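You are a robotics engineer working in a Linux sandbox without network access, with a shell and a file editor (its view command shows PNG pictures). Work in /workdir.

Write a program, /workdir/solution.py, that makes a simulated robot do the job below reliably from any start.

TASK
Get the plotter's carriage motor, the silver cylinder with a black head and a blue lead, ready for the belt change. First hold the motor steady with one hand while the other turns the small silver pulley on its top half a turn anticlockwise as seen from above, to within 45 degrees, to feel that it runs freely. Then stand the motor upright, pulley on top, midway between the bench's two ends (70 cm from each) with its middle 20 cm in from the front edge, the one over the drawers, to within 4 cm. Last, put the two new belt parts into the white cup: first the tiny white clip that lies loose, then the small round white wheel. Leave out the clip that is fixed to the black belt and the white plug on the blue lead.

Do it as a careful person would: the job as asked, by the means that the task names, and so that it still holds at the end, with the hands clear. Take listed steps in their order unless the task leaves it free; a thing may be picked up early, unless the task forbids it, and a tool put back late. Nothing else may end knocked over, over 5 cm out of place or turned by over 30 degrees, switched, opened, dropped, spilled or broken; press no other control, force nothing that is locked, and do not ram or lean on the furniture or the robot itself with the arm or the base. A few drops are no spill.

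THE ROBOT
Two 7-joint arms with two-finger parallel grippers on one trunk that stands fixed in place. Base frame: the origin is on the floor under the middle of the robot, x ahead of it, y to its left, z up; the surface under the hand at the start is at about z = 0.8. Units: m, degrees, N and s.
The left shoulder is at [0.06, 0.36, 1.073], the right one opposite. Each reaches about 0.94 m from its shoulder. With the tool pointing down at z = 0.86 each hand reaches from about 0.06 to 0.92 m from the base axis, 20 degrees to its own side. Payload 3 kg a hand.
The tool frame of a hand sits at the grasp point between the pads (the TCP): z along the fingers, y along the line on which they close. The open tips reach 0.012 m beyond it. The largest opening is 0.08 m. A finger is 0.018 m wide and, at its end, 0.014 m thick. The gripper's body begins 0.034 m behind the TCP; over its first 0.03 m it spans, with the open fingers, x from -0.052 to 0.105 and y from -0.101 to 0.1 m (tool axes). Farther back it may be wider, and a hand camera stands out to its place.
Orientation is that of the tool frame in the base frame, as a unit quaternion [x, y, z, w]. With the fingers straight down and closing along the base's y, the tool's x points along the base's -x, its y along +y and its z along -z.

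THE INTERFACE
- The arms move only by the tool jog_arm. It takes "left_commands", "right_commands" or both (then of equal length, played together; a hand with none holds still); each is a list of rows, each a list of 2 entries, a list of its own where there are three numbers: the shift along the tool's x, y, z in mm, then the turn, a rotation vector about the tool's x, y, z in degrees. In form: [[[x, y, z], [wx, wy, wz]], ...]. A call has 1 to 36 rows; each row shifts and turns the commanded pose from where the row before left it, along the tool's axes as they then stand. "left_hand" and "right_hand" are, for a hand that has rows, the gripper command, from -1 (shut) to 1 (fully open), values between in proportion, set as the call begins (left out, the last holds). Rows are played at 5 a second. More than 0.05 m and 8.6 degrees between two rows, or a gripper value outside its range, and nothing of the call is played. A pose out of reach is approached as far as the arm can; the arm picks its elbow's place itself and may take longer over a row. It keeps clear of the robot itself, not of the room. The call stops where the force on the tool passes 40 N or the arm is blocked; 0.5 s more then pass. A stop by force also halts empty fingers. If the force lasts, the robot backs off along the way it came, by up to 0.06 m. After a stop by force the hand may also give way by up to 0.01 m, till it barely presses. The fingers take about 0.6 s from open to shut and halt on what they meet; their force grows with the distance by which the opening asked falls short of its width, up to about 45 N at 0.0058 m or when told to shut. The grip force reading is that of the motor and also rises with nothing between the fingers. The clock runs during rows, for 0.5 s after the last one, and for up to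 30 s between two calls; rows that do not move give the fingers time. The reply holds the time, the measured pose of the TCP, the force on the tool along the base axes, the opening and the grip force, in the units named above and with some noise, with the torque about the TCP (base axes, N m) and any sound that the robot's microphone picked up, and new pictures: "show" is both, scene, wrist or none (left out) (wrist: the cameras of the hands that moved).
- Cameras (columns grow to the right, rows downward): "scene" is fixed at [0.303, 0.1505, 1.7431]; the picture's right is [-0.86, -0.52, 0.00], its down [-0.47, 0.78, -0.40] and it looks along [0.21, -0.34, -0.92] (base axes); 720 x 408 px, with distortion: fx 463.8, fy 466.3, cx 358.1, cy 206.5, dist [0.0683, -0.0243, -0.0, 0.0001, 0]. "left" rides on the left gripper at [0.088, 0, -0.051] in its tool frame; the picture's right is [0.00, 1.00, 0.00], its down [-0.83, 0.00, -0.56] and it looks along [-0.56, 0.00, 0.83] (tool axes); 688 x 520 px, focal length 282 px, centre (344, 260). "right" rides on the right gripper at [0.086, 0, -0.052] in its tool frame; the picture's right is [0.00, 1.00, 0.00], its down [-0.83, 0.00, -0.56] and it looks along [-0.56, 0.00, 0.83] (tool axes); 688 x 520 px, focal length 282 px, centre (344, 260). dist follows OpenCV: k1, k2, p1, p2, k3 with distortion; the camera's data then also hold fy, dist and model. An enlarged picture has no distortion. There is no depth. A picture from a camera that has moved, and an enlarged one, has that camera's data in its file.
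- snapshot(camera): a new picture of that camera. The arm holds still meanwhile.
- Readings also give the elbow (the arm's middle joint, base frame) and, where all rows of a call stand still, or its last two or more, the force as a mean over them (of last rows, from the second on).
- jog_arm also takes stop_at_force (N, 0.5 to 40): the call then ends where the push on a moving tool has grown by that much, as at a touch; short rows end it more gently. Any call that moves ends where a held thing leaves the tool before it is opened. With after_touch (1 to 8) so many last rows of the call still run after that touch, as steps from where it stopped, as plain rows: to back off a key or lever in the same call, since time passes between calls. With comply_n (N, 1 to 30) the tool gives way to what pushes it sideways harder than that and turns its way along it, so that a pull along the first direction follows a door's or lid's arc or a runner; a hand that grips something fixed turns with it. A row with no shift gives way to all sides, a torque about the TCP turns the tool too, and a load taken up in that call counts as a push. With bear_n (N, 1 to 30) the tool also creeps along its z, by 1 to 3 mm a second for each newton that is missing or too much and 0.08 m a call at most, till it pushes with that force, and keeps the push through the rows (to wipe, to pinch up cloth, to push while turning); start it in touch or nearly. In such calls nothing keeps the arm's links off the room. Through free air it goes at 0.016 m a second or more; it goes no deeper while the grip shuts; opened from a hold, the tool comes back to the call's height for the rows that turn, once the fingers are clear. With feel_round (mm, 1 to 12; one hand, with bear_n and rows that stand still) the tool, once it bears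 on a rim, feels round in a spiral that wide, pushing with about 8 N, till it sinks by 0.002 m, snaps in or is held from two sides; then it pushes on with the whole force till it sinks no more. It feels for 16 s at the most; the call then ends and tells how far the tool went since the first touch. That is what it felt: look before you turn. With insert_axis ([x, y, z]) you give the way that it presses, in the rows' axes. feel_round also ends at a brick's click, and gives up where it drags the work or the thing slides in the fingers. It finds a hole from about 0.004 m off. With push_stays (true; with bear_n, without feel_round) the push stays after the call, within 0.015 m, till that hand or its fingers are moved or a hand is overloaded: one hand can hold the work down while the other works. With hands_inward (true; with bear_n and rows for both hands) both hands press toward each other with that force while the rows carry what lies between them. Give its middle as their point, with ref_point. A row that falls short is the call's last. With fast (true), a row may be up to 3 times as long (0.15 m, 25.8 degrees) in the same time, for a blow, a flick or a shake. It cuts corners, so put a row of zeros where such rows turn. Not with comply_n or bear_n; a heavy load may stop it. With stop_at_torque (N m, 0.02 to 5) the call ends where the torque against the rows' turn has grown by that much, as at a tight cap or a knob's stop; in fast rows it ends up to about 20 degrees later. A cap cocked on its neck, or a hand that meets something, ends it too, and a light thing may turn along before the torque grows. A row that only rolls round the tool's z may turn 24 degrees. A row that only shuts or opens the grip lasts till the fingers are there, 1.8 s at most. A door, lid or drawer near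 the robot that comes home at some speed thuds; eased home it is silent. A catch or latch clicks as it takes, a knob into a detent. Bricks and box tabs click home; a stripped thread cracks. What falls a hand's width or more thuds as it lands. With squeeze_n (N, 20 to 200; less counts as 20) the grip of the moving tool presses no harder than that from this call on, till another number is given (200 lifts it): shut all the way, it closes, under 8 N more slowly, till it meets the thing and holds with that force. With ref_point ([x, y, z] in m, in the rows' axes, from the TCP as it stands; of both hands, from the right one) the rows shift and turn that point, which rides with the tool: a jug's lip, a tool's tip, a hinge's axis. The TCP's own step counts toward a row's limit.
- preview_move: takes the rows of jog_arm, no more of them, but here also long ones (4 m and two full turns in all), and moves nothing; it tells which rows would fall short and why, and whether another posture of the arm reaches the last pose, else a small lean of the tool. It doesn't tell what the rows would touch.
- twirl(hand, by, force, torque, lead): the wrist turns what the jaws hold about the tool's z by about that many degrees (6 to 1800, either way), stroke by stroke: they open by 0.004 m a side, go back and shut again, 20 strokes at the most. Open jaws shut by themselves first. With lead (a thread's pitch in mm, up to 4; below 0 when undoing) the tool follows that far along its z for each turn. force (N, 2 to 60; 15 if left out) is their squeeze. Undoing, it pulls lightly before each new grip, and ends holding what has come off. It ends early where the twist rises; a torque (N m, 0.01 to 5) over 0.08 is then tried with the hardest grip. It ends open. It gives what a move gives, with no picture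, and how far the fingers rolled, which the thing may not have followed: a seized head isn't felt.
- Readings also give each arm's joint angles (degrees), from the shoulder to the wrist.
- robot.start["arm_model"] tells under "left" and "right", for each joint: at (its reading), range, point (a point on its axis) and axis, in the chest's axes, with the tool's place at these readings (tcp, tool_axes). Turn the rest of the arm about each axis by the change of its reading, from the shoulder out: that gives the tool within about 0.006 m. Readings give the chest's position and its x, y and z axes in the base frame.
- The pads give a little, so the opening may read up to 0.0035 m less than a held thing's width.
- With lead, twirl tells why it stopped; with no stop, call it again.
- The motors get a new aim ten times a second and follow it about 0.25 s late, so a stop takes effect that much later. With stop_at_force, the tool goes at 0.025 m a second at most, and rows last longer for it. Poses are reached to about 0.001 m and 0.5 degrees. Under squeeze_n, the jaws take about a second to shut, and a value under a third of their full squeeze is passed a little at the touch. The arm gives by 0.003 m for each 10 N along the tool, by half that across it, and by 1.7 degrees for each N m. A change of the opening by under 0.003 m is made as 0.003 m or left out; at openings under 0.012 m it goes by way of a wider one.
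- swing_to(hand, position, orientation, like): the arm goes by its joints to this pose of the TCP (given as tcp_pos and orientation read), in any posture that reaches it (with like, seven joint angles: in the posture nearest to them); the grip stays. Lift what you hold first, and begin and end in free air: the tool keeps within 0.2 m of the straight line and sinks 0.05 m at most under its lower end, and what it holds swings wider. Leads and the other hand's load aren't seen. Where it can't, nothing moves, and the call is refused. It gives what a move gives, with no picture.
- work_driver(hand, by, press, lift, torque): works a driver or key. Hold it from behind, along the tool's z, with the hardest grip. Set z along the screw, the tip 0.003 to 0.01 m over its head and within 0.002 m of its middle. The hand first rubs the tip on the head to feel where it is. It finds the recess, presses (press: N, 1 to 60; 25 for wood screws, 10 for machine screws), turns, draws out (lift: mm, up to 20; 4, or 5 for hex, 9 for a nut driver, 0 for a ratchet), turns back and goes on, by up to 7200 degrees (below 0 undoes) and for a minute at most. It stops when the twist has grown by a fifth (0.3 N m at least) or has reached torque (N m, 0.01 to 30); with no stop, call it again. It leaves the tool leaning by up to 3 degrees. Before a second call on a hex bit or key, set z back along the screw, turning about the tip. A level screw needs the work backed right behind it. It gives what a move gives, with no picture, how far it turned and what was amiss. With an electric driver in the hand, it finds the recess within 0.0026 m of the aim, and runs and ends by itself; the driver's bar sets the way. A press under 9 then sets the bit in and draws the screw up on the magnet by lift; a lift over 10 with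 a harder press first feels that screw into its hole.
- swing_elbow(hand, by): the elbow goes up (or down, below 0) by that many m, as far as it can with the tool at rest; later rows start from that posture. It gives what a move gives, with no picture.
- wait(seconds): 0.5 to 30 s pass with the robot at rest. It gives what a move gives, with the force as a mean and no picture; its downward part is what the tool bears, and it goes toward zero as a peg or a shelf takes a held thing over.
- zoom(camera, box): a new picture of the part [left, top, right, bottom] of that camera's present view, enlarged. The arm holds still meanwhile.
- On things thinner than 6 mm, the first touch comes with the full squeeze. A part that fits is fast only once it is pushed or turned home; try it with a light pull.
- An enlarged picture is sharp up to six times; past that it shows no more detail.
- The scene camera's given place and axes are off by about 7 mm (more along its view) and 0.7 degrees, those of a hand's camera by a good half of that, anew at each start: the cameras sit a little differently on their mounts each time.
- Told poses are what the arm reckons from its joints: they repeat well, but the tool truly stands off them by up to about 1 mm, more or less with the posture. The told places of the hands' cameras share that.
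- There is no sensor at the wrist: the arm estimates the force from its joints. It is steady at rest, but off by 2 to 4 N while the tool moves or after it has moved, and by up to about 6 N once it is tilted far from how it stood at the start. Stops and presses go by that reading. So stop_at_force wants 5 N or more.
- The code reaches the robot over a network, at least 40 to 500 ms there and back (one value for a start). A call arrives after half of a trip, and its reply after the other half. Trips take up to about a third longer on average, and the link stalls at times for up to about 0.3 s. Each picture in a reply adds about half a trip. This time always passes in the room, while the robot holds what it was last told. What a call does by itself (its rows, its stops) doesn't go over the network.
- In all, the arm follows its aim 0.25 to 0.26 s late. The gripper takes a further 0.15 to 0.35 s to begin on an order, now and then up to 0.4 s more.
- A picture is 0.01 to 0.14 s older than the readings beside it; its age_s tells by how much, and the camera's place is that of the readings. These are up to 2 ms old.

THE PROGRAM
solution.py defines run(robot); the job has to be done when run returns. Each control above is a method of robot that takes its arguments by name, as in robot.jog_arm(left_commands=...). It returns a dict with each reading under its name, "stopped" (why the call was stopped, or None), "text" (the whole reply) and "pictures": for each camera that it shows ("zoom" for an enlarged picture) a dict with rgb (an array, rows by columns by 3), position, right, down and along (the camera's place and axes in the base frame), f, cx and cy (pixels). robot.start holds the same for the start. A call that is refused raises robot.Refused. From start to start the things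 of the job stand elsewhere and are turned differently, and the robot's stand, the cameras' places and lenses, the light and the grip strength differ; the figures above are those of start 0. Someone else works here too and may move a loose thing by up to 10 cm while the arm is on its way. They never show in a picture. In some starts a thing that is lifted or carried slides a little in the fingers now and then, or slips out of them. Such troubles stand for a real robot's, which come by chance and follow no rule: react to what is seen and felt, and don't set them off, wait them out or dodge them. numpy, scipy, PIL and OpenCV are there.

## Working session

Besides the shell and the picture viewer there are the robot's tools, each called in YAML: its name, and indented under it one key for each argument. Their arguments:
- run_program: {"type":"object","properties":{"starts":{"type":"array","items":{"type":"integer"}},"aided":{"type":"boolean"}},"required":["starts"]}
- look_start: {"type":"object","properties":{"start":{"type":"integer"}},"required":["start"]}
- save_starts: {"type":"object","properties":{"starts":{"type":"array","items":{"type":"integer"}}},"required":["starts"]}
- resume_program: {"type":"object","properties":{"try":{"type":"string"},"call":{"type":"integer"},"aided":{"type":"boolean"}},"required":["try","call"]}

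Start 0 reads:
clock: 0.0
left_tcp_pos: [0.5716, 0.1364, 1.1743]
left_orientation: [0.0, 1.0, 0.0, 0.0]
left_ft_force: [0.0, 0.0, 0.0]
left_torque: [0.0, 0.0, 0.0]
left_width: 0.0799
left_gripper_force: 0.0
left_joint angles: [18.6, -0.9, 5.0, 104.4, 0.1, 76.5, 23.5]
left_elbow: [0.1311, 0.329, 1.39]
right_tcp_pos: [0.4089, -0.3503, 1.1253]
right_orientation: [0.0, 1.0, 0.0, 0.0]
right_ft_force: [0.0, 0.0, 0.0]
right_torque: [0.0, 0.0, 0.0]
right_width: 0.0799
right_gripper_force: 0.1
right_joint angles: [3.6, -38.0, -1.6, 146.1, -1.1, 72.0, 2.6]
right_elbow: [-0.069, -0.37, 1.373]
chest position: [-0.0002, 0.0001, 1.0729]
chest axes: [[1.0, -0.0002, 0.0], [0.0002, 1.0, 0.0], [0.0, 0.0, 1.0]]
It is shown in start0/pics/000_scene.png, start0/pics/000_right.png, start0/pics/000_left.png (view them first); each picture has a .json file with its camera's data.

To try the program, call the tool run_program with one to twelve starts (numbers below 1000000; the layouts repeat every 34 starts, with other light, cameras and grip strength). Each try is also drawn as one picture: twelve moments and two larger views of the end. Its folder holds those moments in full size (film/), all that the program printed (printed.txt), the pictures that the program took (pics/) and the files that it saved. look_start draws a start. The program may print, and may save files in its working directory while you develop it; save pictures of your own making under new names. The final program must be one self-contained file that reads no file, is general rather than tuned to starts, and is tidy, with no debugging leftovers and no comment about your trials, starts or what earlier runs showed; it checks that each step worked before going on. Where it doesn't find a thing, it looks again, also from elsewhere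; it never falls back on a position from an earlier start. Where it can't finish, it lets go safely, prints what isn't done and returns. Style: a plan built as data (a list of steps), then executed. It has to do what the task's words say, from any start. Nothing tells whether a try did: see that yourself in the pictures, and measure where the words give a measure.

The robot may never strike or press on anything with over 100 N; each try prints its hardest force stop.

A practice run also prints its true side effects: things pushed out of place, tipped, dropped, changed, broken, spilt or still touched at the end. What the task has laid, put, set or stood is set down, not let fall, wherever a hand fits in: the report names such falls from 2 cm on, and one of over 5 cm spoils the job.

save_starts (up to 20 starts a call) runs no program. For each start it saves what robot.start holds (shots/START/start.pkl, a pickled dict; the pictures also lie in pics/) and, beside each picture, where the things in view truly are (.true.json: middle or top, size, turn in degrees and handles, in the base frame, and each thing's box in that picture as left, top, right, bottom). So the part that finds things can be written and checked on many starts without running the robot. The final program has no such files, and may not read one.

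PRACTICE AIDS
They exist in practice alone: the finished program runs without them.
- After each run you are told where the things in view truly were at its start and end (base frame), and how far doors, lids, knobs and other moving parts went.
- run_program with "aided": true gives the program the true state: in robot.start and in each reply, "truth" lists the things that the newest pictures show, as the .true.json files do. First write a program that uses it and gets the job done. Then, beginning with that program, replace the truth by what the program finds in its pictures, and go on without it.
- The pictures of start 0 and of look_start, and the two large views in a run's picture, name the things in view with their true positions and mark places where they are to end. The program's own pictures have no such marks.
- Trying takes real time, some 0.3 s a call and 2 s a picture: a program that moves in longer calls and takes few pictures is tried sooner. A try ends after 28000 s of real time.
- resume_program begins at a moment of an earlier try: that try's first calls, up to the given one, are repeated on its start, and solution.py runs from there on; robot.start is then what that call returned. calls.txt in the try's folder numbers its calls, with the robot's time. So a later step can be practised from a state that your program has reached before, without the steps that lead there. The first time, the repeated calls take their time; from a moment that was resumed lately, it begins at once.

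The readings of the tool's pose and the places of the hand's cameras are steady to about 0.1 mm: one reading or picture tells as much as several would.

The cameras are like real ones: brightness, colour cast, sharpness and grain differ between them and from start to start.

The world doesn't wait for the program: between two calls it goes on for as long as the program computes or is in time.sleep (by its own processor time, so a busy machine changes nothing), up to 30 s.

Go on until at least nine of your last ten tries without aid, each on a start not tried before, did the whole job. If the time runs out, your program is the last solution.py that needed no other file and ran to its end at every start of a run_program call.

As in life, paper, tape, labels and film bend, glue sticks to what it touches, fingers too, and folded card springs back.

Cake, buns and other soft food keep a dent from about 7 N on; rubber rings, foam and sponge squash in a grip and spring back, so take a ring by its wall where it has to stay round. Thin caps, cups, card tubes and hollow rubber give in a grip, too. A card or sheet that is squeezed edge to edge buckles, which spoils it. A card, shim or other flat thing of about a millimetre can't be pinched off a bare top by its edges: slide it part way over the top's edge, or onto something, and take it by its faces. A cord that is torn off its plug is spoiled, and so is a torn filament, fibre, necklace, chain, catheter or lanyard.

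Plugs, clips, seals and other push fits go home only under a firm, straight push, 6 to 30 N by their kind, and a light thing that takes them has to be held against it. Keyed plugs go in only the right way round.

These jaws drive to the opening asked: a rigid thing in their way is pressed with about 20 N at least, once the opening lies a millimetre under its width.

```bash
cd /workdir; ls -laR . | head -50; cat start0/pics/*.json; nproc; free -g; python3 -V; pip list 2>/dev/null
```

```text
.:
total 16
drwxr-xr-x  4 agent agent 4096 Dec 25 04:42 .
drwxr-xr-x 22 root  root  4096 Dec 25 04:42 ..
drwxr-xr-x  2 agent agent 4096 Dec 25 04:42 pics
drwxr-xr-x  3 agent agent 4096 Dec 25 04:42 start0

./pics:
total 8
drwxr-xr-x 2 agent agent 4096 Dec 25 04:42 .
drwxr-xr-x 4 agent agent 4096 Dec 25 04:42 ..

./start0:
total 12
drwxr-xr-x 3 agent agent 4096 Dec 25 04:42 .
drwxr-xr-x 4 agent agent 4096 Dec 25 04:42 ..
drwxr-xr-x 2 agent agent 4096 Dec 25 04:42 pics

./start0/pics:
total 1384
drwxr-xr-x 2 agent agent   4096 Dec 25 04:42 .
drwxr-xr-x 3 agent agent   4096 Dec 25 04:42 ..
-rw-r--r-- 1 agent agent    190 Jan  1  1970 000_left.json
-rw-r--r-- 1 agent agent 468399 Jan  1  1970 000_left.png
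-rw-r--r-- 1 agent agent    195 Jan  1  1970 000_right.json
-rw-r--r-- 1 agent agent 520011 Jan  1  1970 000_right.png
-rw-r--r-- 1 agent agent    274 Jan  1  1970 000_scene.json
-rw-r--r-- 1 agent agent 403273 Jan  1  1970 000_scene.png
{"position": [0.4846, 0.1363, 1.2243], "right": [0.0013, 1.0, 0.0009], "down": [0.826, -0.0016, 0.5637], "along": [0.5637, 0.0, -0.826], "f": 282.4, "cx": 344.0, "cy": 260.0, "age_s": 0.123}{"position": [0.3218, -0.3494, 1.1777], "right": [0.0007, 1.0, 0.0007], "down": [0.8262, -0.001, 0.5634], "along": [0.5634, 0.0002, -0.8262], "f": 282.4, "cx": 344.0, "cy": 260.0, "age_s": 0.112}{"position": [0.303, 0.1505, 1.7431], "right": [-0.8557, -0.5175, 0.0], "down": [-0.4744, 0.7845, -0.3995], "along": [0.2067, -0.3418, -0.9167], "f": 463.8, "cx": 358.1, "cy": 206.5, "fy": 466.3, "dist": [0.0683, -0.0243, -0.0, 0.0001, 0], "model": "radial", "age_s": 0.137}2
               total        used        free      shared  buff/cache   available
Mem:               3           0           3           0           0           3
Swap:              0           0           0
Python 3.13.15
```

View /workdir/start0/pics/000_scene.png

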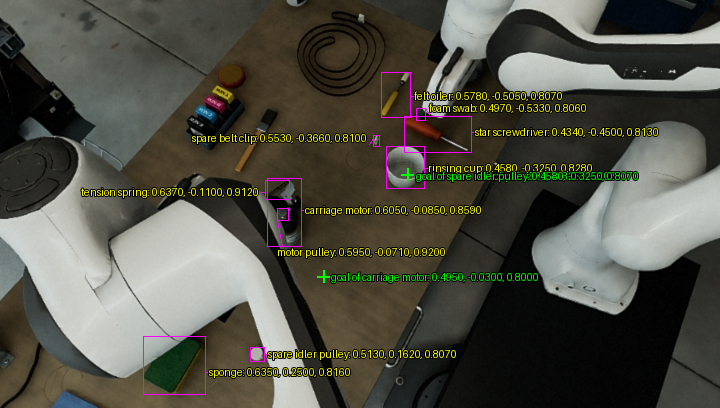

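View /workdir/start0/pics/000_right.png

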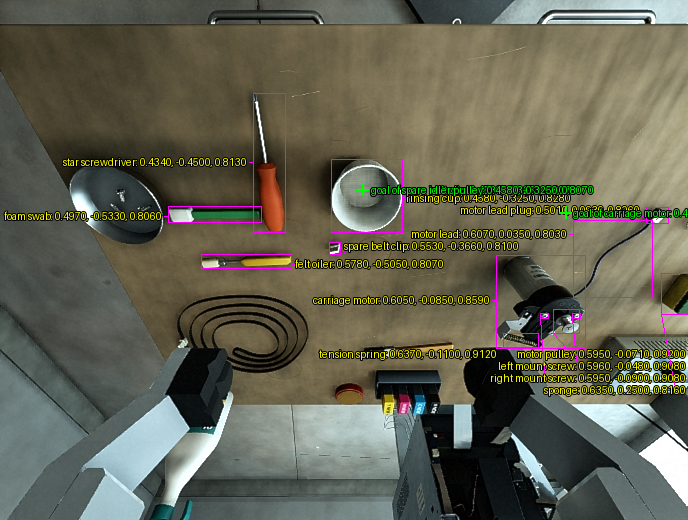

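View /workdir/start0/pics/000_left.png

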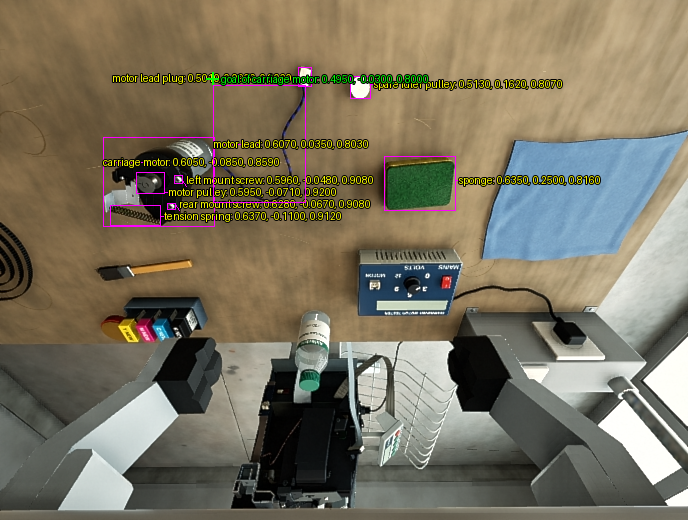

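save_starts:
  starts: [0,1,2,3,4,5,6,7,8,9,10,11,12,13,14,15,16,17,18,19]

```text
shots/0: start.pkl, pics/000_scene.true.json, pics/000_right.true.json, pics/000_left.true.json
shots/1: start.pkl, pics/000_scene.true.json, pics/000_right.true.json, pics/000_left.true.json
shots/2: start.pkl, pics/000_scene.true.json, pics/000_right.true.json, pics/000_left.true.json
shots/3: start.pkl, pics/000_scene.true.json, pics/000_right.true.json, pics/000_left.true.json
shots/4: start.pkl, pics/000_scene.true.json, pics/000_right.true.json, pics/000_left.true.json
shots/5: start.pkl, pics/000_scene.true.json, pics/000_right.true.json, pics/000_left.true.json
shots/6: start.pkl, pics/000_scene.true.json, pics/000_right.true.json, pics/000_left.true.json
shots/7: start.pkl, pics/000_scene.true.json, pics/000_right.true.json, pics/000_left.true.json
shots/8: start.pkl, pics/000_scene.true.json, pics/000_right.true.json, pics/000_left.true.json
shots/9: start.pkl, pics/000_scene.true.json, pics/000_right.true.json, pics/000_left.true.json
shots/10: start.pkl, pics/000_scene.true.json, pics/000_right.true.json, pics/000_left.true.json
shots/11: start.pkl, pics/000_scene.true.json, pics/000_right.true.json, pics/000_left.true.json
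shots/12: start.pkl, pics/000_scene.true.json, pics/000_right.true.json, pics/000_left.true.json
shots/13: start.pkl, pics/000_scene.true.json, pics/000_right.true.json, pics/000_left.true.json
shots/14: start.pkl, pics/000_scene.true.json, pics/000_right.true.json, pics/000_left.true.json
shots/15: start.pkl, pics/000_scene.true.json, pics/000_right.true.json, pics/000_left.true.json
shots/16: start.pkl, pics/000_scene.true.json, pics/000_right.true.json, pics/000_left.true.json
shots/17: start.pkl, pics/000_scene.true.json, pics/000_right.true.json, pics/000_left.true.json
shots/18: start.pkl, pics/000_scene.true.json, pics/000_right.true.json, pics/000_left.true.json
shots/19: start.pkl, pics/000_scene.true.json, pics/000_right.true.json, pics/000_left.true.json
```

```bash
cd /workdir; python3 -c "
import numpy, scipy, cv2, PIL
print(numpy.__version__, scipy.__version__, cv2.__version__, PIL.__version__)
try:
    import matplotlib; print('mpl')
except Exception as e: print(e)
try:
    import sklearn; print('sk')
except Exception as e: print(e)
"; ls shots shots/0 shots/0/*; which gcc g++ cc
```

```text
2.3.5 1.16.1 4.12.0 12.3.0
No module named 'matplotlib'
No module named 'sklearn'
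shots/0/start.pkl

shots:
0
1
10
11
12
13
14
15
16
17
18
19
2
3
4
5
6
7
8
9

shots/0:
pics
start.pkl

shots/0/pics:
000_left.json
000_left.png
000_left.true.json
000_right.json
000_right.png
000_right.true.json
000_scene.json
000_scene.png
000_scene.true.jsonwhich: no gcc in (/usr/local/sbin:/usr/local/bin:/usr/sbin:/usr/bin:/sbin:/bin)
which: no g++ in (/usr/local/sbin:/usr/local/bin:/usr/sbin:/usr/bin:/sbin:/bin)
which: no cc in (/usr/local/sbin:/usr/local/bin:/usr/sbin:/usr/bin:/sbin:/bin)
```

```bash
cd /workdir; python3 -c "
import pickle, json
s=pickle.load(open('shots/0/start.pkl','rb'))
for k,v in s.items():
    if k=='pictures':
        for c,p in v.items(): print(c,{a:(b if a!='rgb' else b.shape) for a,b in p.items()})
    else: print(k, repr(v))
"; cat shots/0/pics/000_scene.true.json; echo; cat shots/0/pics/000_right.true.json; echo; cat shots/0/pics/000_left.true.json
```

```text
stopped None
text 'clock: 0.0\nleft_tcp_pos: [0.5716, 0.1364, 1.1743]\nleft_orientation: [0.0, 1.0, 0.0, 0.0]\nleft_ft_force: [0.0, 0.0, 0.0]\nleft_torque: [0.0, 0.0, 0.0]\nleft_width: 0.0799\nleft_gripper_force: 0.0\nleft_joint angles: [18.6, -0.9, 5.0, 104.4, 0.1, 76.5, 23.5]\nleft_elbow: [0.1311, 0.329, 1.39]\nright_tcp_pos: [0.4089, -0.3503, 1.1253]\nright_orientation: [0.0, 1.0, 0.0, 0.0]\nright_ft_force: [0.0, 0.0, 0.0]\nright_torque: [0.0, 0.0, 0.0]\nright_width: 0.0799\nright_gripper_force: 0.1\nright_joint angles: [3.6, -38.0, -1.6, 146.1, -1.1, 72.0, 2.6]\nright_elbow: [-0.069, -0.37, 1.373]\nchest position: [-0.0002, 0.0001, 1.0729]\nchest axes: [[1.0, -0.0002, 0.0], [0.0002, 1.0, 0.0], [0.0, 0.0, 1.0]]'
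clock 0.0
left_tcp_pos [0.5716, 0.1364, 1.1743]
left_orientation [0.0, 1.0, 0.0, 0.0]
left_ft_force [0.0, 0.0, 0.0]
left_torque [0.0, 0.0, 0.0]
left_width 0.0799
left_gripper_force 0.0
left_joint angles [18.6, -0.9, 5.0, 104.4, 0.1, 76.5, 23.5]
left_elbow [0.1311, 0.329, 1.39]
right_tcp_pos [0.4089, -0.3503, 1.1253]
right_orientation [0.0, 1.0, 0.0, 0.0]
right_ft_force [0.0, 0.0, 0.0]
right_torque [0.0, 0.0, 0.0]
right_width 0.0799
right_gripper_force 0.1
right_joint angles [3.6, -38.0, -1.6, 146.1, -1.1, 72.0, 2.6]
right_elbow [-0.069, -0.37, 1.373]
chest position [-0.0002, 0.0001, 1.0729]
chest axes [[1.0, -0.0002, 0.0], [0.0002, 1.0, 0.0], [0.0, 0.0, 1.0]]
scene {'position': array([0.303 , 0.1505, 1.7431]), 'right': array([-0.8557, -0.5175,  0.    ]), 'down': array([-0.4744,  0.7845, -0.3995]), 'along': array([ 0.2067, -0.3418, -0.9167]), 'f': 463.8, 'cx': 358.1, 'cy': 206.5, 'fy': 466.3, 'dist': array([ 0.0683, -0.0243, -0.    ,  0.0001,  0.    ]), 'model': 'radial', 'age_s': 0.137, 'rgb': (408, 720, 3)}
right {'position': array([ 0.3218, -0.3494,  1.1777]), 'right': array([7.e-04, 1.e+00, 7.e-04]), 'down': array([ 0.8262, -0.001 ,  0.5634]), 'along': array([ 5.634e-01,  2.000e-04, -8.262e-01]), 'f': 282.4, 'cx': 344.0, 'cy': 260.0, 'age_s': 0.112, 'rgb': (520, 688, 3)}
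left {'position': array([0.4846, 0.1363, 1.2243]), 'right': array([1.3e-03, 1.0e+00, 9.0e-04]), 'down': array([ 0.826 , -0.0016,  0.5637]), 'along': array([ 0.5637,  0.    , -0.826 ]), 'f': 282.4, 'cx': 344.0, 'cy': 260.0, 'age_s': 0.123, 'rgb': (520, 688, 3)}
arm_model {'left': {'at': [18.55, -0.92, 4.99, 104.36, 0.09, 76.53, 23.5], 'range': [[-164.0, 164.0], [-99.0, 99.0], [-164.0, 164.0], [6.0, 174.0], [-164.0, 164.0], [-33.0, 179.0], [-209.0, 119.0]], 'point': [[0.06, 0.36, 0.0], [0.06, 0.36, 0.0], [0.0552, 0.3616, 0.316], [0.1308, 0.3287, 0.3173], [0.4908, 0.1718, 0.3082], [0.4908, 0.1718, 0.3082], [0.5715, 0.1367, 0.2012]], 'axis': [[0.0, 0.0, -1.0], [0.3182, 0.948, 0.0], [0.0152, -0.0051, -0.9999], [0.3994, 0.9168, 0.0014], [-0.8917, 0.3882, 0.2326], [0.3991, 0.9169, -0.0001], [-0.0003, 0.0003, 1.0]], 'slides': [False, False, False, False, False, False, False], 'tcp': [0.5715, 0.1367, 0.1012], 'tool_axes': [[-1.0, 0.0003, -0.0003], [0.0003, 1.0, -0.0003], [0.0003, -0.0003, -1.0]]}, 'right': {'at': [3.59, -38.03, -1.64, 146.07, -1.08, 71.95, 2.62], 'range': [[-164.0, 164.0], [-99.0, 99.0], [-164.0, 164.0], [6.0, 174.0], [-164.0, 164.0], [-33.0, 179.0], [-209.0, 119.0]], 'point': [[0.06, -0.36, 0.0], [0.06, -0.36, 0.0], [-0.1343, -0.3722, 0.2489], [-0.0693, -0.3705, 0.2997], [0.321, -0.3541, 0.2592], [0.321, -0.3541, 0.2592], [0.4089, -0.3501, 0.1522]], 'axis': [[0.0, 0.0, 1.0], [-0.0625, 0.998, 0.0], [-0.6148, -0.0385, 0.7877], [-0.04, 0.999, 0.0177], [0.9498, 0.0435, -0.3098], [-0.0458, 0.999, -0.0002], [0.0, -0.0002, -1.0]], 'slides': [False, False, False, False, False, False, False], 'tcp': [0.4089, -0.3502, 0.0522], 'tool_axes': [[-1.0, 0.0, 0.0], [0.0, 1.0, -0.0002], [0.0, -0.0002, -1.0]]}}
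{"time_s": 0.0, "things": [{"name": "carriage motor", "centre": [0.605, -0.085, 0.859], "size": [0.088, 0.085, 0.118], "yaw": -109.0, "tilt": 0, "foot_top_z": [0.8, 0.917], "box": [267, 178, 301, 246]}, {"name": "motor pulley", "centre": [0.595, -0.071, 0.92], "moves": "turns", "axis": [0.0, 0.0, 1.0], "pivot": [0.595, -0.071, 0.92], "now": -0.0, "shut_open": [0.0, 360.0], "box": [277, 208, 288, 220]}, {"name": "service bench", "top": [0.62, -0.03, 0.8], "size": [1.36, 0.64], "yaw": -90.0}, {"name": "spare belt clip", "centre": [0.553, -0.366, 0.81], "size": [0.009, 0.016, 0.021], "yaw": -165.0, "tilt": 0, "foot_top_z": [0.8, 0.821], "box": [373, 135, 379, 146]}, {"name": "rinsing cup", "centre": [0.458, -0.325, 0.828], "size": [0.084, 0.082, 0.055], "yaw": 50.0, "tilt": 0, "foot_top_z": [0.8, 0.855], "box": [386, 146, 424, 188]}, {"name": "spare idler pulley", "centre": [0.513, 0.162, 0.807], "size": [0.024, 0.024, 0.014], "yaw": -149.0, "tilt": 0, "foot_top_z": [0.8, 0.814], "box": [250, 347, 264, 361]}, {"name": "left mount screw", "centre": [0.596, -0.048, 0.908], "size": [0.008, 0.009, 0.003], "yaw": -109.0, "tilt": 0, "foot_top_z": [0.906, 0.909]}, {"name": "star screwdriver", "centre": [0.434, -0.45, 0.813], "size": [0.027, 0.027, 0.168], "yaw": -90.0, "tilt": 90, "foot_top_z": [0.8, 0.827], "box": [404, 116, 471, 152]}, {"name": "rear mount screw", "centre": [0.628, -0.067, 0.908], "size": [0.008, 0.009, 0.003], "yaw": -109.0, "tilt": 0, "foot_top_z": [0.906, 0.909]}, {"name": "right mount screw", "centre": [0.595, -0.09, 0.908], "size": [0.008, 0.009, 0.003], "yaw": -109.0, "tilt": 0, "foot_top_z": [0.906, 0.909]}, {"name": "tension spring", "centre": [0.637, -0.11, 0.912], "size": [0.056, 0.01, 0.009], "yaw": -109.0, "tilt": 0, "foot_top_z": [0.908, 0.917], "box":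 [265, 180, 289, 199]}, {"name": "motor lead plug", "centre": [0.501, 0.093, 0.806], "size": [0.012, 0.012, 0.018], "yaw": 71.0, "tilt": 90, "foot_top_z": [0.8, 0.812]}, {"name": "sponge", "centre": [0.635, 0.25, 0.816], "corners": [[0.669, 0.208, 0.803], [0.661, 0.297, 0.803], [0.601, 0.292, 0.817], [0.609, 0.203, 0.829]], "top_z": 0.832, "box": [143, 336, 205, 394]}, {"name": "foam swab", "centre": [0.497, -0.533, 0.806], "size": [0.125, 0.02, 0.014], "yaw": -90.0, "tilt": 1, "foot_top_z": [0.798, 0.815], "box": [416, 108, 425, 120]}, {"name": "motor lead", "centre": [0.607, 0.035, 0.803], "corners": [[0.666, 0.019, 0.802], [0.518, 0.091, 0.804], [0.51, 0.09, 0.805], [0.603, -0.047, 0.812]], "top_z": 0.812}, {"name": "felt oiler", "centre": [0.578, -0.505, 0.807], "size": [0.14, 0.014, 0.014], "yaw": -87.0, "tilt": 0, "foot_top_z": [0.8, 0.814], "box": [381, 72, 410, 117]}]}
{"time_s": 0.0, "things": [{"name": "carriage motor", "centre": [0.605, -0.085, 0.859], "size": [0.088, 0.085, 0.118], "yaw": -109.0, "tilt": 0, "foot_top_z": [0.8, 0.917], "box": [496, 255, 585, 348]}, {"name": "motor pulley", "centre": [0.595, -0.071, 0.92], "moves": "turns", "axis": [0.0, 0.0, 1.0], "pivot": [0.595, -0.071, 0.92], "now": -0.0, "shut_open": [0.0, 360.0], "box": [553, 309, 579, 333]}, {"name": "service bench", "top": [0.62, -0.03, 0.8], "size": [1.36, 0.64], "yaw": -90.0}, {"name": "spare belt clip", "centre": [0.553, -0.366, 0.81], "size": [0.009, 0.016, 0.021], "yaw": -165.0, "tilt": 0, "foot_top_z": [0.8, 0.821], "box": [329, 242, 340, 254]}, {"name": "rinsing cup", "centre": [0.458, -0.325, 0.828], "size": [0.084, 0.082, 0.055], "yaw": 50.0, "tilt": 0, "foot_top_z": [0.8, 0.855], "box": [331, 159, 402, 232]}, {"name": "spare idler pulley", "centre": [0.513, 0.162, 0.807], "size":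 [0.024, 0.024, 0.014], "yaw": -149.0, "tilt": 0, "foot_top_z": [0.8, 0.814]}, {"name": "left mount screw", "centre": [0.596, -0.048, 0.908], "size": [0.008, 0.009, 0.003], "yaw": -109.0, "tilt": 0, "foot_top_z": [0.906, 0.909], "box": [572, 313, 580, 318]}, {"name": "star screwdriver", "centre": [0.434, -0.45, 0.813], "size": [0.027, 0.027, 0.168], "yaw": -90.0, "tilt": 90, "foot_top_z": [0.8, 0.827], "box": [253, 93, 285, 232]}, {"name": "rear mount screw", "centre": [0.628, -0.067, 0.908], "size": [0.008, 0.009, 0.003], "yaw": -109.0, "tilt": 0, "foot_top_z": [0.906, 0.909]}, {"name": "right mount screw", "centre": [0.595, -0.09, 0.908], "size": [0.008, 0.009, 0.003], "yaw": -109.0, "tilt": 0, "foot_top_z": [0.906, 0.909], "box": [540, 313, 548, 318]}, {"name": "tension spring", "centre": [0.637, -0.11, 0.912], "size": [0.056, 0.01, 0.009], "yaw": -109.0, "tilt": 0, "foot_top_z": [0.908, 0.917], "box": [503, 333, 538, 347]}, {"name": "motor lead plug", "centre": [0.501, 0.093, 0.806], "size": [0.012, 0.012, 0.018], "yaw": 71.0, "tilt": 90, "foot_top_z": [0.8, 0.812], "box": [646, 207, 668, 223]}, {"name": "sponge", "centre": [0.635, 0.25, 0.816], "corners": [[0.669, 0.208, 0.803], [0.661, 0.297, 0.803], [0.601, 0.292, 0.817], [0.609, 0.203, 0.829]], "top_z": 0.832, "box": [661, 273, 688, 314]}, {"name": "foam swab", "centre": [0.497, -0.533, 0.806], "size": [0.125, 0.02, 0.014], "yaw": -90.0, "tilt": 1, "foot_top_z": [0.798, 0.815], "box": [168, 206, 261, 222]}, {"name": "motor lead", "centre": [0.607, 0.035, 0.803], "corners": [[0.666, 0.019, 0.802], [0.518, 0.091, 0.804], [0.51, 0.09, 0.805], [0.603, -0.047, 0.812]], "top_z": 0.812, "box": [573, 220, 652, 297]}, {"name": "felt oiler", "centre": [0.578, -0.505, 0.807], "size": [0.14, 0.014, 0.014], "yaw": -87.0, "tilt":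 0, "foot_top_z": [0.8, 0.814], "box": [201, 254, 291, 268]}]}
{"time_s": 0.0, "things": [{"name": "carriage motor", "centre": [0.605, -0.085, 0.859], "size": [0.088, 0.085, 0.118], "yaw": -109.0, "tilt": 0, "foot_top_z": [0.8, 0.917], "box": [103, 137, 214, 226]}, {"name": "motor pulley", "centre": [0.595, -0.071, 0.92], "moves": "turns", "axis": [0.0, 0.0, 1.0], "pivot": [0.595, -0.071, 0.92], "now": -0.0, "shut_open": [0.0, 360.0], "box": [136, 172, 164, 193]}, {"name": "service bench", "top": [0.62, -0.03, 0.8], "size": [1.36, 0.64], "yaw": -90.0}, {"name": "spare belt clip", "centre": [0.553, -0.366, 0.81], "size": [0.009, 0.016, 0.021], "yaw": -165.0, "tilt": 0, "foot_top_z": [0.8, 0.821]}, {"name": "rinsing cup", "centre": [0.458, -0.325, 0.828], "size": [0.084, 0.082, 0.055], "yaw": 50.0, "tilt": 0, "foot_top_z": [0.8, 0.855]}, {"name": "spare idler pulley", "centre": [0.513, 0.162, 0.807], "size": [0.024, 0.024, 0.014], "yaw": -149.0, "tilt": 0, "foot_top_z": [0.8, 0.814], "box": [350, 76, 370, 98]}, {"name": "left mount screw", "centre": [0.596, -0.048, 0.908], "size": [0.008, 0.009, 0.003], "yaw": -109.0, "tilt": 0, "foot_top_z": [0.906, 0.909], "box": [174, 175, 182, 183]}, {"name": "star screwdriver", "centre": [0.434, -0.45, 0.813], "size": [0.027, 0.027, 0.168], "yaw": -90.0, "tilt": 90, "foot_top_z": [0.8, 0.827]}, {"name": "rear mount screw", "centre": [0.628, -0.067, 0.908], "size": [0.008, 0.009, 0.003], "yaw": -109.0, "tilt": 0, "foot_top_z": [0.906, 0.909], "box": [167, 203, 175, 209]}, {"name": "right mount screw", "centre": [0.595, -0.09, 0.908], "size": [0.008, 0.009, 0.003], "yaw": -109.0, "tilt": 0, "foot_top_z": [0.906, 0.909]}, {"name": "tension spring", "centre": [0.637, -0.11, 0.912], "size": [0.056, 0.01, 0.009], "yaw": -109.0, "tilt": 0, "foot_top_z":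 [0.908, 0.917], "box": [110, 205, 160, 225]}, {"name": "motor lead plug", "centre": [0.501, 0.093, 0.806], "size": [0.012, 0.012, 0.018], "yaw": 71.0, "tilt": 90, "foot_top_z": [0.8, 0.812], "box": [298, 67, 311, 86]}, {"name": "sponge", "centre": [0.635, 0.25, 0.816], "corners": [[0.669, 0.208, 0.803], [0.661, 0.297, 0.803], [0.601, 0.292, 0.817], [0.609, 0.203, 0.829]], "top_z": 0.832, "box": [384, 156, 455, 210]}, {"name": "foam swab", "centre": [0.497, -0.533, 0.806], "size": [0.125, 0.02, 0.014], "yaw": -90.0, "tilt": 1, "foot_top_z": [0.798, 0.815]}, {"name": "motor lead", "centre": [0.607, 0.035, 0.803], "corners": [[0.666, 0.019, 0.802], [0.518, 0.091, 0.804], [0.51, 0.09, 0.805], [0.603, -0.047, 0.812]], "top_z": 0.812, "box": [213, 85, 305, 202]}, {"name": "felt oiler", "centre": [0.578, -0.505, 0.807], "size": [0.14, 0.014, 0.014], "yaw": -87.0, "tilt": 0, "foot_top_z": [0.8, 0.814]}]}
```

save_starts:
  starts: [20,21,22,23,24,25,26,27,28,29,30,31,32,33,34,35,36,37,38,39]

```text
shots/20: start.pkl, pics/000_scene.true.json, pics/000_right.true.json, pics/000_left.true.json
shots/21: start.pkl, pics/000_scene.true.json, pics/000_right.true.json, pics/000_left.true.json
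shots/22: start.pkl, pics/000_scene.true.json, pics/000_right.true.json, pics/000_left.true.json
shots/23: start.pkl, pics/000_scene.true.json, pics/000_right.true.json, pics/000_left.true.json
shots/24: start.pkl, pics/000_scene.true.json, pics/000_right.true.json, pics/000_left.true.json
shots/25: start.pkl, pics/000_scene.true.json, pics/000_right.true.json, pics/000_left.true.json
shots/26: start.pkl, pics/000_scene.true.json, pics/000_right.true.json, pics/000_left.true.json
shots/27: start.pkl, pics/000_scene.true.json, pics/000_right.true.json, pics/000_left.true.json
shots/28: start.pkl, pics/000_scene.true.json, pics/000_right.true.json, pics/000_left.true.json
shots/29: start.pkl, pics/000_scene.true.json, pics/000_right.true.json, pics/000_left.true.json
shots/30: start.pkl, pics/000_scene.true.json, pics/000_right.true.json, pics/000_left.true.json
shots/31: start.pkl, pics/000_scene.true.json, pics/000_right.true.json, pics/000_left.true.json
shots/32: start.pkl, pics/000_scene.true.json, pics/000_right.true.json, pics/000_left.true.json
shots/33: start.pkl, pics/000_scene.true.json, pics/000_right.true.json, pics/000_left.true.json
shots/34: start.pkl, pics/000_scene.true.json, pics/000_right.true.json, pics/000_left.true.json
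shots/35: start.pkl, pics/000_scene.true.json, pics/000_right.true.json, pics/000_left.true.json
shots/36: start.pkl, pics/000_scene.true.json, pics/000_right.true.json, pics/000_left.true.json
shots/37: start.pkl, pics/000_scene.true.json, pics/000_right.true.json, pics/000_left.true.json
shots/38: start.pkl, pics/000_scene.true.json, pics/000_right.true.json, pics/000_left.true.json
shots/39: start.pkl, pics/000_scene.true.json, pics/000_right.true.json, pics/000_left.true.json
```

```bash
cd /workdir; mkdir -p dev; cat > dev/tab.py <<'E'
import pickle, json, glob, sys
import numpy as np
def truth(s):
    d={}
    for c in ('scene','left','right'):
        for t in json.load(open(f'/workdir/shots/{s}/pics/000_{c}.true.json'))['things']:
            e=d.setdefault(t['name'],dict(t)); 
            e.setdefault('seen',[])
            if 'box' in t: e['seen'].append(c[0])
    return d
if __name__=='__main__':
  for s in sorted(int(p.split('/')[-1]) for p in glob.glob('/workdir/shots/*')):
    d=truth(s); st=pickle.load(open(f'/workdir/shots/{s}/start.pkl','rb'))
    g=lambda n:d.get(n,{})
    print(s,'bench',g('service bench').get('top'),g('service bench').get('size'),g('service bench').get('yaw'),'L',st['left_tcp_pos'],'R',st['right_tcp_pos'], 'chest', st['chest position'])
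    for n in ('carriage motor','motor pulley','spare belt clip','spare idler pulley','rinsing cup','motor lead plug'):
        t=g(n); print('    ',n,t.get('centre'),t.get('size'),t.get('yaw'),t.get('tilt'),t.get('seen'))
E
python3 dev/tab.py | head -150
```

```text
0 bench [0.62, -0.03, 0.8] [1.36, 0.64] -90.0 L [0.5716, 0.1364, 1.1743] R [0.4089, -0.3503, 1.1253] chest [-0.0002, 0.0001, 1.0729]
     carriage motor [0.605, -0.085, 0.859] [0.088, 0.085, 0.118] -109.0 0 ['s', 'l', 'r']
     motor pulley [0.595, -0.071, 0.92] None None None ['s', 'l', 'r']
     spare belt clip [0.553, -0.366, 0.81] [0.009, 0.016, 0.021] -165.0 0 ['s', 'r']
     spare idler pulley [0.513, 0.162, 0.807] [0.024, 0.024, 0.014] -149.0 0 ['s', 'l']
     rinsing cup [0.458, -0.325, 0.828] [0.084, 0.082, 0.055] 50.0 0 ['s', 'r']
     motor lead plug [0.501, 0.093, 0.806] [0.012, 0.012, 0.018] 71.0 90 ['l', 'r']
1 bench [0.67, -0.03, 0.8] [1.36, 0.64] -90.0 L [0.5047, 0.1417, 1.1347] R [0.5727, -0.3278, 1.1707] chest [0.0, -0.0, 1.0732]
     carriage motor [0.648, -0.066, 0.859] [0.088, 0.085, 0.118] -90.0 0 ['s', 'l', 'r']
     motor pulley [0.633, -0.056, 0.92] None None None ['s', 'l', 'r']
     spare belt clip [0.575, -0.162, 0.81] [0.009, 0.016, 0.021] -97.0 0 ['s', 'l', 'r']
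     spare idler pulley [0.537, 0.197, 0.807] [0.024, 0.024, 0.014] -104.0 0 ['s', 'l']
     rinsing cup [0.725, -0.2, 0.828] [0.084, 0.082, 0.055] -80.0 0 ['s', 'l', 'r']
     motor lead plug [0.492, 0.069, 0.806] [0.012, 0.012, 0.018] 90.0 90 ['s', 'l', 'r']
2 bench [0.72, -0.03, 0.8] [1.36, 0.64] -90.0 L [0.631, 0.2627, 1.0867] R [0.5117, -0.2049, 1.1687] chest [-0.0001, -0.0, 1.0731]
     carriage motor [0.697, -0.066, 0.859] [0.088, 0.085, 0.118] -90.0 0 ['s', 'l', 'r']
     motor pulley [0.683, -0.056, 0.92] None None None ['s', 'l', 'r']
     spare belt clip [0.783, -0.074, 0.81] [0.009, 0.016, 0.021] -44.0 0 ['s', 'l']
     spare idler pulley [0.611, 0.276, 0.807] [0.024, 0.024, 0.014] 42.0 0 ['s', 'l', 'r']
     rinsing cup [0.634, -0.25, 0.828] [0.084, 0.082, 0.055] -44.0 0 ['s', 'r']
     motor lead plug [0.542, 0.069, 0.806] [0.012, 0.012, 0.018] 90.0 90 ['s', 'l', 'r']
3 bench [0.72, 0.02, 0.8] [1.36, 0.64] -90.0 L [0.5891, 0.2485, 1.1544] R [0.5564, -0.3117, 1.0995] chest [-0.0, -0.0001, 1.0731]
     carriage motor [0.698, -0.016, 0.859] [0.088, 0.085, 0.118] -90.0 0 ['s', 'l', 'r']
     motor pulley [0.683, -0.006, 0.92] None None None ['s', 'l', 'r']
     spare belt clip [0.556, -0.278, 0.81] [0.009, 0.016, 0.021] -82.0 0 ['s', 'r']
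     spare idler pulley [0.583, 0.233, 0.807] [0.024, 0.024, 0.014] -67.0 0 ['s', 'l']
     rinsing cup [0.667, -0.294, 0.828] [0.084, 0.082, 0.055] 41.0 0 ['s', 'l', 'r']
     motor lead plug [0.542, 0.119, 0.806] [0.012, 0.012, 0.018] 90.0 90 ['s', 'l']
4 bench [0.67, -0.08, 0.8] [1.36, 0.64] -90.0 L [0.405, 0.0673, 1.0856] R [0.4034, -0.3392, 1.0853] chest [-0.0001, 0.0, 1.073]
     carriage motor [0.648, -0.116, 0.859] [0.088, 0.085, 0.118] -90.0 0 ['s', 'l', 'r']
     motor pulley [0.633, -0.106, 0.92] None None None ['s', 'r']
     spare belt clip [0.763, -0.283, 0.81] [0.009, 0.016, 0.021] 134.0 0 ['s', 'l', 'r']
     spare idler pulley [0.562, 0.083, 0.807] [0.024, 0.024, 0.014] -40.0 0 ['s', 'l', 'r']
     rinsing cup [0.522, -0.305, 0.828] [0.084, 0.082, 0.055] -114.0 0 ['s', 'l', 'r']
     motor lead plug [0.492, 0.019, 0.806] [0.012, 0.012, 0.018] 90.0 90 ['s', 'l', 'r']
5 bench [0.67, -0.03, 0.8] [1.36, 0.64] -90.0 L [0.632, 0.1304, 1.1033] R [0.4966, -0.2745, 1.1462] chest [0.0001, 0.0001, 1.073]
     carriage motor [0.647, -0.066, 0.859] [0.088, 0.085, 0.118] -90.0 0 ['s', 'l', 'r']
     motor pulley [0.633, -0.056, 0.92] None None None ['s', 'l', 'r']
     spare belt clip [0.718, -0.074, 0.81] [0.009, 0.016, 0.021] 9.0 0 ['s', 'l', 'r']
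     spare idler pulley [0.555, 0.056, 0.807] [0.024, 0.024, 0.014] 30.0 0 ['s', 'l', 'r']
     rinsing cup [0.66, -0.26, 0.828] [0.084, 0.082, 0.055] 88.0 0 ['s', 'l', 'r']
     motor lead plug [0.492, 0.069, 0.806] [0.012, 0.012, 0.018] 90.0 90 ['s', 'l', 'r']
6 bench [0.67, -0.03, 0.8] [1.36, 0.64] -90.0 L [0.6477, 0.2132, 1.1081] R [0.5705, -0.3389, 1.0898] chest [0.0, 0.0001, 1.0728]
     carriage motor [0.648, -0.066, 0.859] [0.088, 0.085, 0.118] -90.0 0 ['s', 'l', 'r']
     motor pulley [0.633, -0.056, 0.92] None None None ['s', 'l', 'r']
     spare belt clip [0.59, -0.41, 0.81] [0.009, 0.016, 0.021] 9.0 0 ['s', 'r']
     spare idler pulley [0.552, 0.257, 0.807] [0.024, 0.024, 0.014] -166.0 0 ['s', 'l']
     rinsing cup [0.533, -0.302, 0.828] [0.084, 0.082, 0.055] -116.0 0 ['s', 'r']
     motor lead plug None None None None None
7 bench [0.67, -0.08, 0.8] [1.36, 0.64] -90.0 L [0.5455, 0.158, 1.1463] R [0.5575, -0.2781, 1.0785] chest [0.0001, 0.0, 1.073]
     carriage motor [0.646, -0.094, 0.859] [0.088, 0.085, 0.118] -95.0 0 ['s', 'l', 'r']
     motor pulley [0.633, -0.082, 0.92] None None None ['s', 'l', 'r']
     spare belt clip [0.622, -0.3, 0.81] [0.009, 0.016, 0.021] 166.0 0 ['s', 'l', 'r']
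     spare idler pulley [0.564, 0.209, 0.807] [0.024, 0.024, 0.014] 21.0 0 ['s', 'l']
     rinsing cup [0.474, -0.198, 0.828] [0.084, 0.082, 0.055] 80.0 0 ['s', 'l', 'r']
     motor lead plug [0.504, 0.055, 0.806] [0.012, 0.012, 0.018] 84.0 90 ['s', 'l', 'r']
8 bench [0.67, -0.03, 0.8] [1.36, 0.64] -90.0 L [0.5423, 0.1604, 1.1594] R [0.5218, -0.3289, 1.1532] chest [0.0001, 0.0, 1.073]
     carriage motor [0.626, -0.084, 0.859] [0.088, 0.085, 0.118] -104.0 0 ['s', 'l', 'r']
     motor pulley [0.614, -0.071, 0.92] None None None ['s', 'l', 'r']
     spare belt clip [0.466, 0.004, 0.81] [0.009, 0.016, 0.021] 66.0 0 ['s', 'l', 'r']
     spare idler pulley [0.557, 0.12, 0.807] [0.024, 0.024, 0.014] -31.0 0 ['s', 'l', 'r']
     rinsing cup [0.523, -0.304, 0.828] [0.084, 0.082, 0.055] 55.0 0 ['s', 'l', 'r']
     motor lead plug [0.507, 0.084, 0.806] [0.012, 0.012, 0.018] 76.0 90 ['s', 'l', 'r']
9 bench [0.62, -0.03, 0.8] [1.36, 0.64] -90.0 L [0.5303, 0.1456, 1.1191] R [0.5687, -0.3384, 1.1428] chest [-0.0, 0.0, 1.0729]
     carriage motor [0.598, -0.066, 0.859] [0.088, 0.085, 0.118] -90.0 0 ['s', 'l', 'r']
     motor pulley [0.583, -0.056, 0.92] None None None ['s', 'l', 'r']
     spare belt clip [0.46, -0.359, 0.81] [0.009, 0.016, 0.021] 20.0 0 ['s', 'r']
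     spare idler pulley [0.486, 0.052, 0.807] [0.024, 0.024, 0.014] 167.0 0 ['s', 'l', 'r']
     rinsing cup [0.567, -0.244, 0.828] [0.084, 0.082, 0.055] -176.0 0 ['s', 'l', 'r']
     motor lead plug [0.442, 0.069, 0.806] [0.012, 0.012, 0.018] 90.0 90 ['s', 'l']
10 bench [0.62, -0.03, 0.8] [1.36, 0.64] -90.0 L [0.6509, 0.1965, 1.153] R [0.4819, -0.3541, 1.1621] chest [-0.0, -0.0, 1.073]
     carriage motor [0.597, -0.066, 0.859] [0.088, 0.085, 0.118] -90.0 0 ['s', 'l', 'r']
     motor pulley [0.583, -0.056, 0.92] None None None ['s', 'l', 'r']
     spare belt clip [0.486, -0.308, 0.81] [0.009, 0.016, 0.021] -172.0 0 ['s', 'r']
     spare idler pulley [0.481, 0.14, 0.807] [0.024, 0.024, 0.014] 112.0 0 ['s']
     rinsing cup [0.568, -0.308, 0.828] [0.084, 0.082, 0.055] 79.0 0 ['s', 'r']
     motor lead plug None None None None None
11 bench [0.67, 0.02, 0.8] [1.36, 0.64] -90.0 L [0.501, 0.1588, 1.0753] R [0.4972, -0.2072, 1.1335] chest [-0.0001, 0.0, 1.0728]
     carriage motor [0.648, -0.016, 0.859] [0.088, 0.085, 0.118] -90.0 0 ['s', 'l', 'r']
     motor pulley [0.633, -0.006, 0.92] None None None ['s', 'l', 'r']
     spare belt clip [0.593, -0.182, 0.81] [0.009, 0.016, 0.021] 162.0 0 ['s', 'l', 'r']
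     spare idler pulley [0.557, 0.166, 0.807] [0.024, 0.024, 0.014] -35.0 0 ['s', 'l', 'r']
     rinsing cup [0.754, -0.126, 0.828] [0.084, 0.082, 0.055] -163.0 0 ['s', 'l', 'r']
     motor lead plug [0.492, 0.119, 0.806] [0.012, 0.012, 0.018] 90.0 90 ['s', 'l', 'r']
12 bench [0.67, 0.02, 0.8] [1.36, 0.64] -90.0 L [0.5551, 0.1919, 1.1445] R [0.5758, -0.3339, 1.1139] chest [0.0, -0.0003, 1.0731]
     carriage motor [0.648, -0.016, 0.859] [0.088, 0.085, 0.118] -90.0 0 ['s', 'l', 'r']
     motor pulley [0.633, -0.006, 0.92] None None None ['s', 'l', 'r']
     spare belt clip [0.48, -0.346, 0.81] [0.009, 0.016, 0.021] 94.0 0 ['s', 'r']
     spare idler pulley [0.559, 0.278, 0.807] [0.024, 0.024, 0.014] -19.0 0 ['s', 'l']
     rinsing cup [0.57, -0.316, 0.828] [0.084, 0.082, 0.055] 19.0 0 ['s', 'l', 'r']
     motor lead plug [0.492, 0.119, 0.806] [0.012, 0.012, 0.018] 90.0 90 ['s', 'l']
13 bench [0.62, -0.03, 0.8] [1.36, 0.64] -90.0 L [0.3319, 0.0507, 1.146] R [0.4724, -0.3377, 1.1349] chest [0.0001, 0.0001, 1.0729]
     carriage motor [0.591, 0.005, 0.859] [0.088, 0.085, 0.118] -88.0 0 ['s', 'l', 'r']
     motor pulley [0.576, 0.014, 0.92] None None None ['s', 'l', 'r']
     spare belt clip [0.579, -0.35, 0.81] [0.009, 0.016, 0.021] -34.0 0 ['s', 'l', 'r']
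     spare idler pulley [0.488, 0.084, 0.807] [0.024, 0.024, 0.014] -47.0 0 ['s', 'l', 'r']
     rinsing cup [0.573, -0.256, 0.828] [0.084, 0.082, 0.055] -115.0 0 ['s', 'l', 'r']
     motor lead plug [0.431, 0.134, 0.806] [0.012, 0.012, 0.018] 92.0 90 ['s', 'l']
14 bench [0.67, 0.02, 0.8] [1.36, 0.64] -90.0 L [0.4941, 0.2137, 1.1326] R [0.4948, -0.1774, 1.1541] chest [0.0, 0.0001, 1.0729]
     carriage motor [0.652, 0.002, 0.859] [0.088, 0.085, 0.118] -97.0 0 ['s', 'l', 'r']
     motor pulley [0.639, 0.014, 0.92] None None None ['s', 'l', 'r']
     spare belt clip [0.574, -0.084, 0.81] [0.009, 0.016, 0.021] -172.0 0 ['s', 'l', 'r']
     spare idler pulley [0.536, 0.269, 0.807] [0.024, 0.024, 0.014] 132.0 0 ['s', 'l', 'r']
     rinsing cup [0.738, -0.18, 0.828] [0.084, 0.082, 0.055] 123.0 0 ['s', 'l', 'r']
     motor lead plug [0.515, 0.157, 0.806] [0.012, 0.012, 0.018] 82.0 90 ['s', 'l', 'r']
15 bench [0.62, -0.03, 0.8] [1.36, 0.64] -90.0 L [0.5269, 0.2315, 1.1701] R [0.5615, -0.2835, 1.0798] chest [-0.0, 0.0, 1.0731]
     carriage motor [0.598, -0.066, 0.859] [0.088, 0.085, 0.118] -90.0 0 ['s', 'l', 'r']
     motor pulley [0.583, -0.056, 0.92] None None None ['s', 'l', 'r']
     spare belt clip [0.662, -0.14, 0.81] [0.009, 0.016, 0.021] 164.0 0 ['s', 'r']
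     spare idler pulley [0.497, 0.215, 0.807] [0.024, 0.024, 0.014] 123.0 0 ['s', 'l']
     rinsing cup [0.435, -0.209, 0.828] [0.084, 0.082, 0.055] -96.0 0 ['s', 'l', 'r']
     motor lead plug [0.442, 0.069, 0.806] [0.012, 0.012, 0.018] 90.0 90 ['s', 'l']
16 bench [0.62, 0.02, 0.8] [1.36, 0.64] -90.0 L [0.6206, 0.2748, 1.0888] R [0.5396, -0.2982, 1.1375] chest [0.0001, -0.0, 1.0731]
     carriage motor [0.599, -0.037, 0.859] [0.088, 0.085, 0.118] -156.0 0 ['s', 'l', 'r']
     motor pulley [0.602, -0.02, 0.92] None None None ['s', 'r']
     spare belt clip [0.484, -0.292, 0.81] [0.009, 0.016, 0.021] -2.0 0 ['s', 'r']
     spare idler pulley [0.517, 0.288, 0.807] [0.024, 0.024, 0.014] -119.0 0 ['s', 'l']
     rinsing cup [0.418, -0.208, 0.828] [0.084, 0.082, 0.055] -148.0 0 ['s', 'r']
     motor lead plug [0.658, 0.16, 0.806] [0.012, 0.012, 0.018] 24.0 90 ['s', 'l', 'r']
17 bench [0.67, -0.03, 0.8] [1.36, 0.64] -90.0 L [0.6602, 0.2078, 1.1226] R [0.5284, -0.2617, 1.1752] chest [-0.0, 0.0, 1.073]
     carriage motor [0.632, -0.031, 0.859] [0.088, 0.085, 0.118] -120.0 0 ['s', 'l', 'r']
     motor pulley [0.624, -0.015, 0.92] None None None ['s', 'l', 'r']
     spare belt clip [0.492, -0.27, 0.81] [0.009, 0.016, 0.021] 38.0 0 ['s', 'r']
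     spare idler pulley [0.544, 0.269, 0.807] [0.024, 0.024, 0.014] -168.0 0 ['s', 'l']
     rinsing cup [0.67, -0.352, 0.828] [0.084, 0.082, 0.055] -18.0 0 ['s', 'r']
     motor lead plug [0.566, 0.164, 0.806] [0.012, 0.012, 0.018] 59.0 90 ['s', 'l', 'r']
18 bench [0.62, 0.02, 0.8] [1.36, 0.64] -90.0 L [0.5747, 0.26, 1.1138] R [0.5263, -0.2175, 1.1604] chest [-0.0, 0.0, 1.073]
     carriage motor [0.598, -0.016, 0.859] [0.088, 0.085, 0.118] -90.0 0 ['s', 'l', 'r']
     motor pulley [0.583, -0.006, 0.92] None None None ['s', 'l', 'r']
     spare belt clip [0.706, -0.037, 0.81] [0.009, 0.016, 0.021] -69.0 0 ['s', 'l', 'r']
     spare idler pulley [0.503, 0.294, 0.807] [0.024, 0.024, 0.014] -29.0 0 ['s', 'l']
     rinsing cup [0.452, -0.257, 0.828] [0.084, 0.082, 0.055] 26.0 0 ['s', 'r']
     motor lead plug [0.442, 0.119, 0.806] [0.012, 0.012, 0.018] 90.0 90 ['s', 'l', 'r']
19 bench [0.62, -0.03, 0.8] [1.36, 0.64] -90.0 L [0.5103, 0.1779, 1.0679] R [0.5937, -0.3572, 1.1119] chest [-0.0002, 0.0001, 1.0729]
     carriage motor [0.597, -0.066, 0.859] [0.088, 0.085, 0.118] -90.0 0 ['s', 'l', 'r']
     motor pulley [0.583, -0.056, 0.92] None None None ['s', 'l', 'r']
     spare belt clip [0.446, -0.14, 0.81] [0.009, 0.016, 0.021] 65.0 0 ['s', 'l']
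     spare idler pulley [0.519, 0.154, 0.807] [0.024, 0.024, 0.014] 44.0 0 ['s', 'l']
     rinsing cup [0.489, -0.356, 0.828] [0.084, 0.082, 0.055] 22.0 0 ['s', 'r']
     motor lead plug [0.442, 0.069, 0.806] [0.012, 0.012, 0.018] 90.0 90 ['s', 'l']
20 bench [0.72, -0.03, 0.8] [1.36, 0.64] -90.0 L [0.6124, 0.1556, 1.1437] R [0.5012, -0.3653, 1.0668] chest [-0.0001, 0.0001, 1.073]
     carriage motor [0.698, -0.035, 0.859] [0.088, 0.085, 0.118] -72.0 0 ['s', 'l', 'r']
     motor pulley [0.681, -0.03, 0.92] None None None ['s', 'l', 'r']
     spare belt clip [0.695, -0.386, 0.81] [0.009, 0.016, 0.021] -128.0 0 ['s', 'r']
     spare idler pulley [0.61, 0.243, 0.807] [0.024, 0.024, 0.014] -156.0 0 ['s', 'l']
     rinsing cup [0.631, -0.288, 0.828] [0.084, 0.082, 0.055] -148.0 0 ['s', 'l', 'r']
     motor lead plug [0.508, 0.044, 0.806] [0.012, 0.012, 0.018] 108.0 90 ['s', 'l']
21 bench [0.72, -0.08, 0.8] [1.36, 0.64] -90.0 L [0.4083, 0.0439, 1.1108] R [0.518, -0.4012, 1.0915] chest [0.0002, 0.0001, 1.073]
     carriage motor [0.703, -0.063, 0.859] [0.088, 0.085, 0.118] -95.0 0 ['s', 'l', 'r']
     motor pulley [0.69, -0.051, 0.92] None None None ['s', 'l', 'r']Traceback (most recent call last):
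  File "/workdir/dev/tab.py", line 17, in <module>
    t=g(n); print('    ',n,t.get('centre'),t.get('size'),t.get('yaw'),t.get('tilt'),t.get('seen'))
            ~~~~~^^^^^^^^^^^^^^^^^^^^^^^^^^^^^^^^^^^^^^^^^^^^^^^^^^^^^^^^^^^^^^^^^^^^^^^^^^^^^^^^^
BrokenPipeError: [Errno 32] Broken pipe
```

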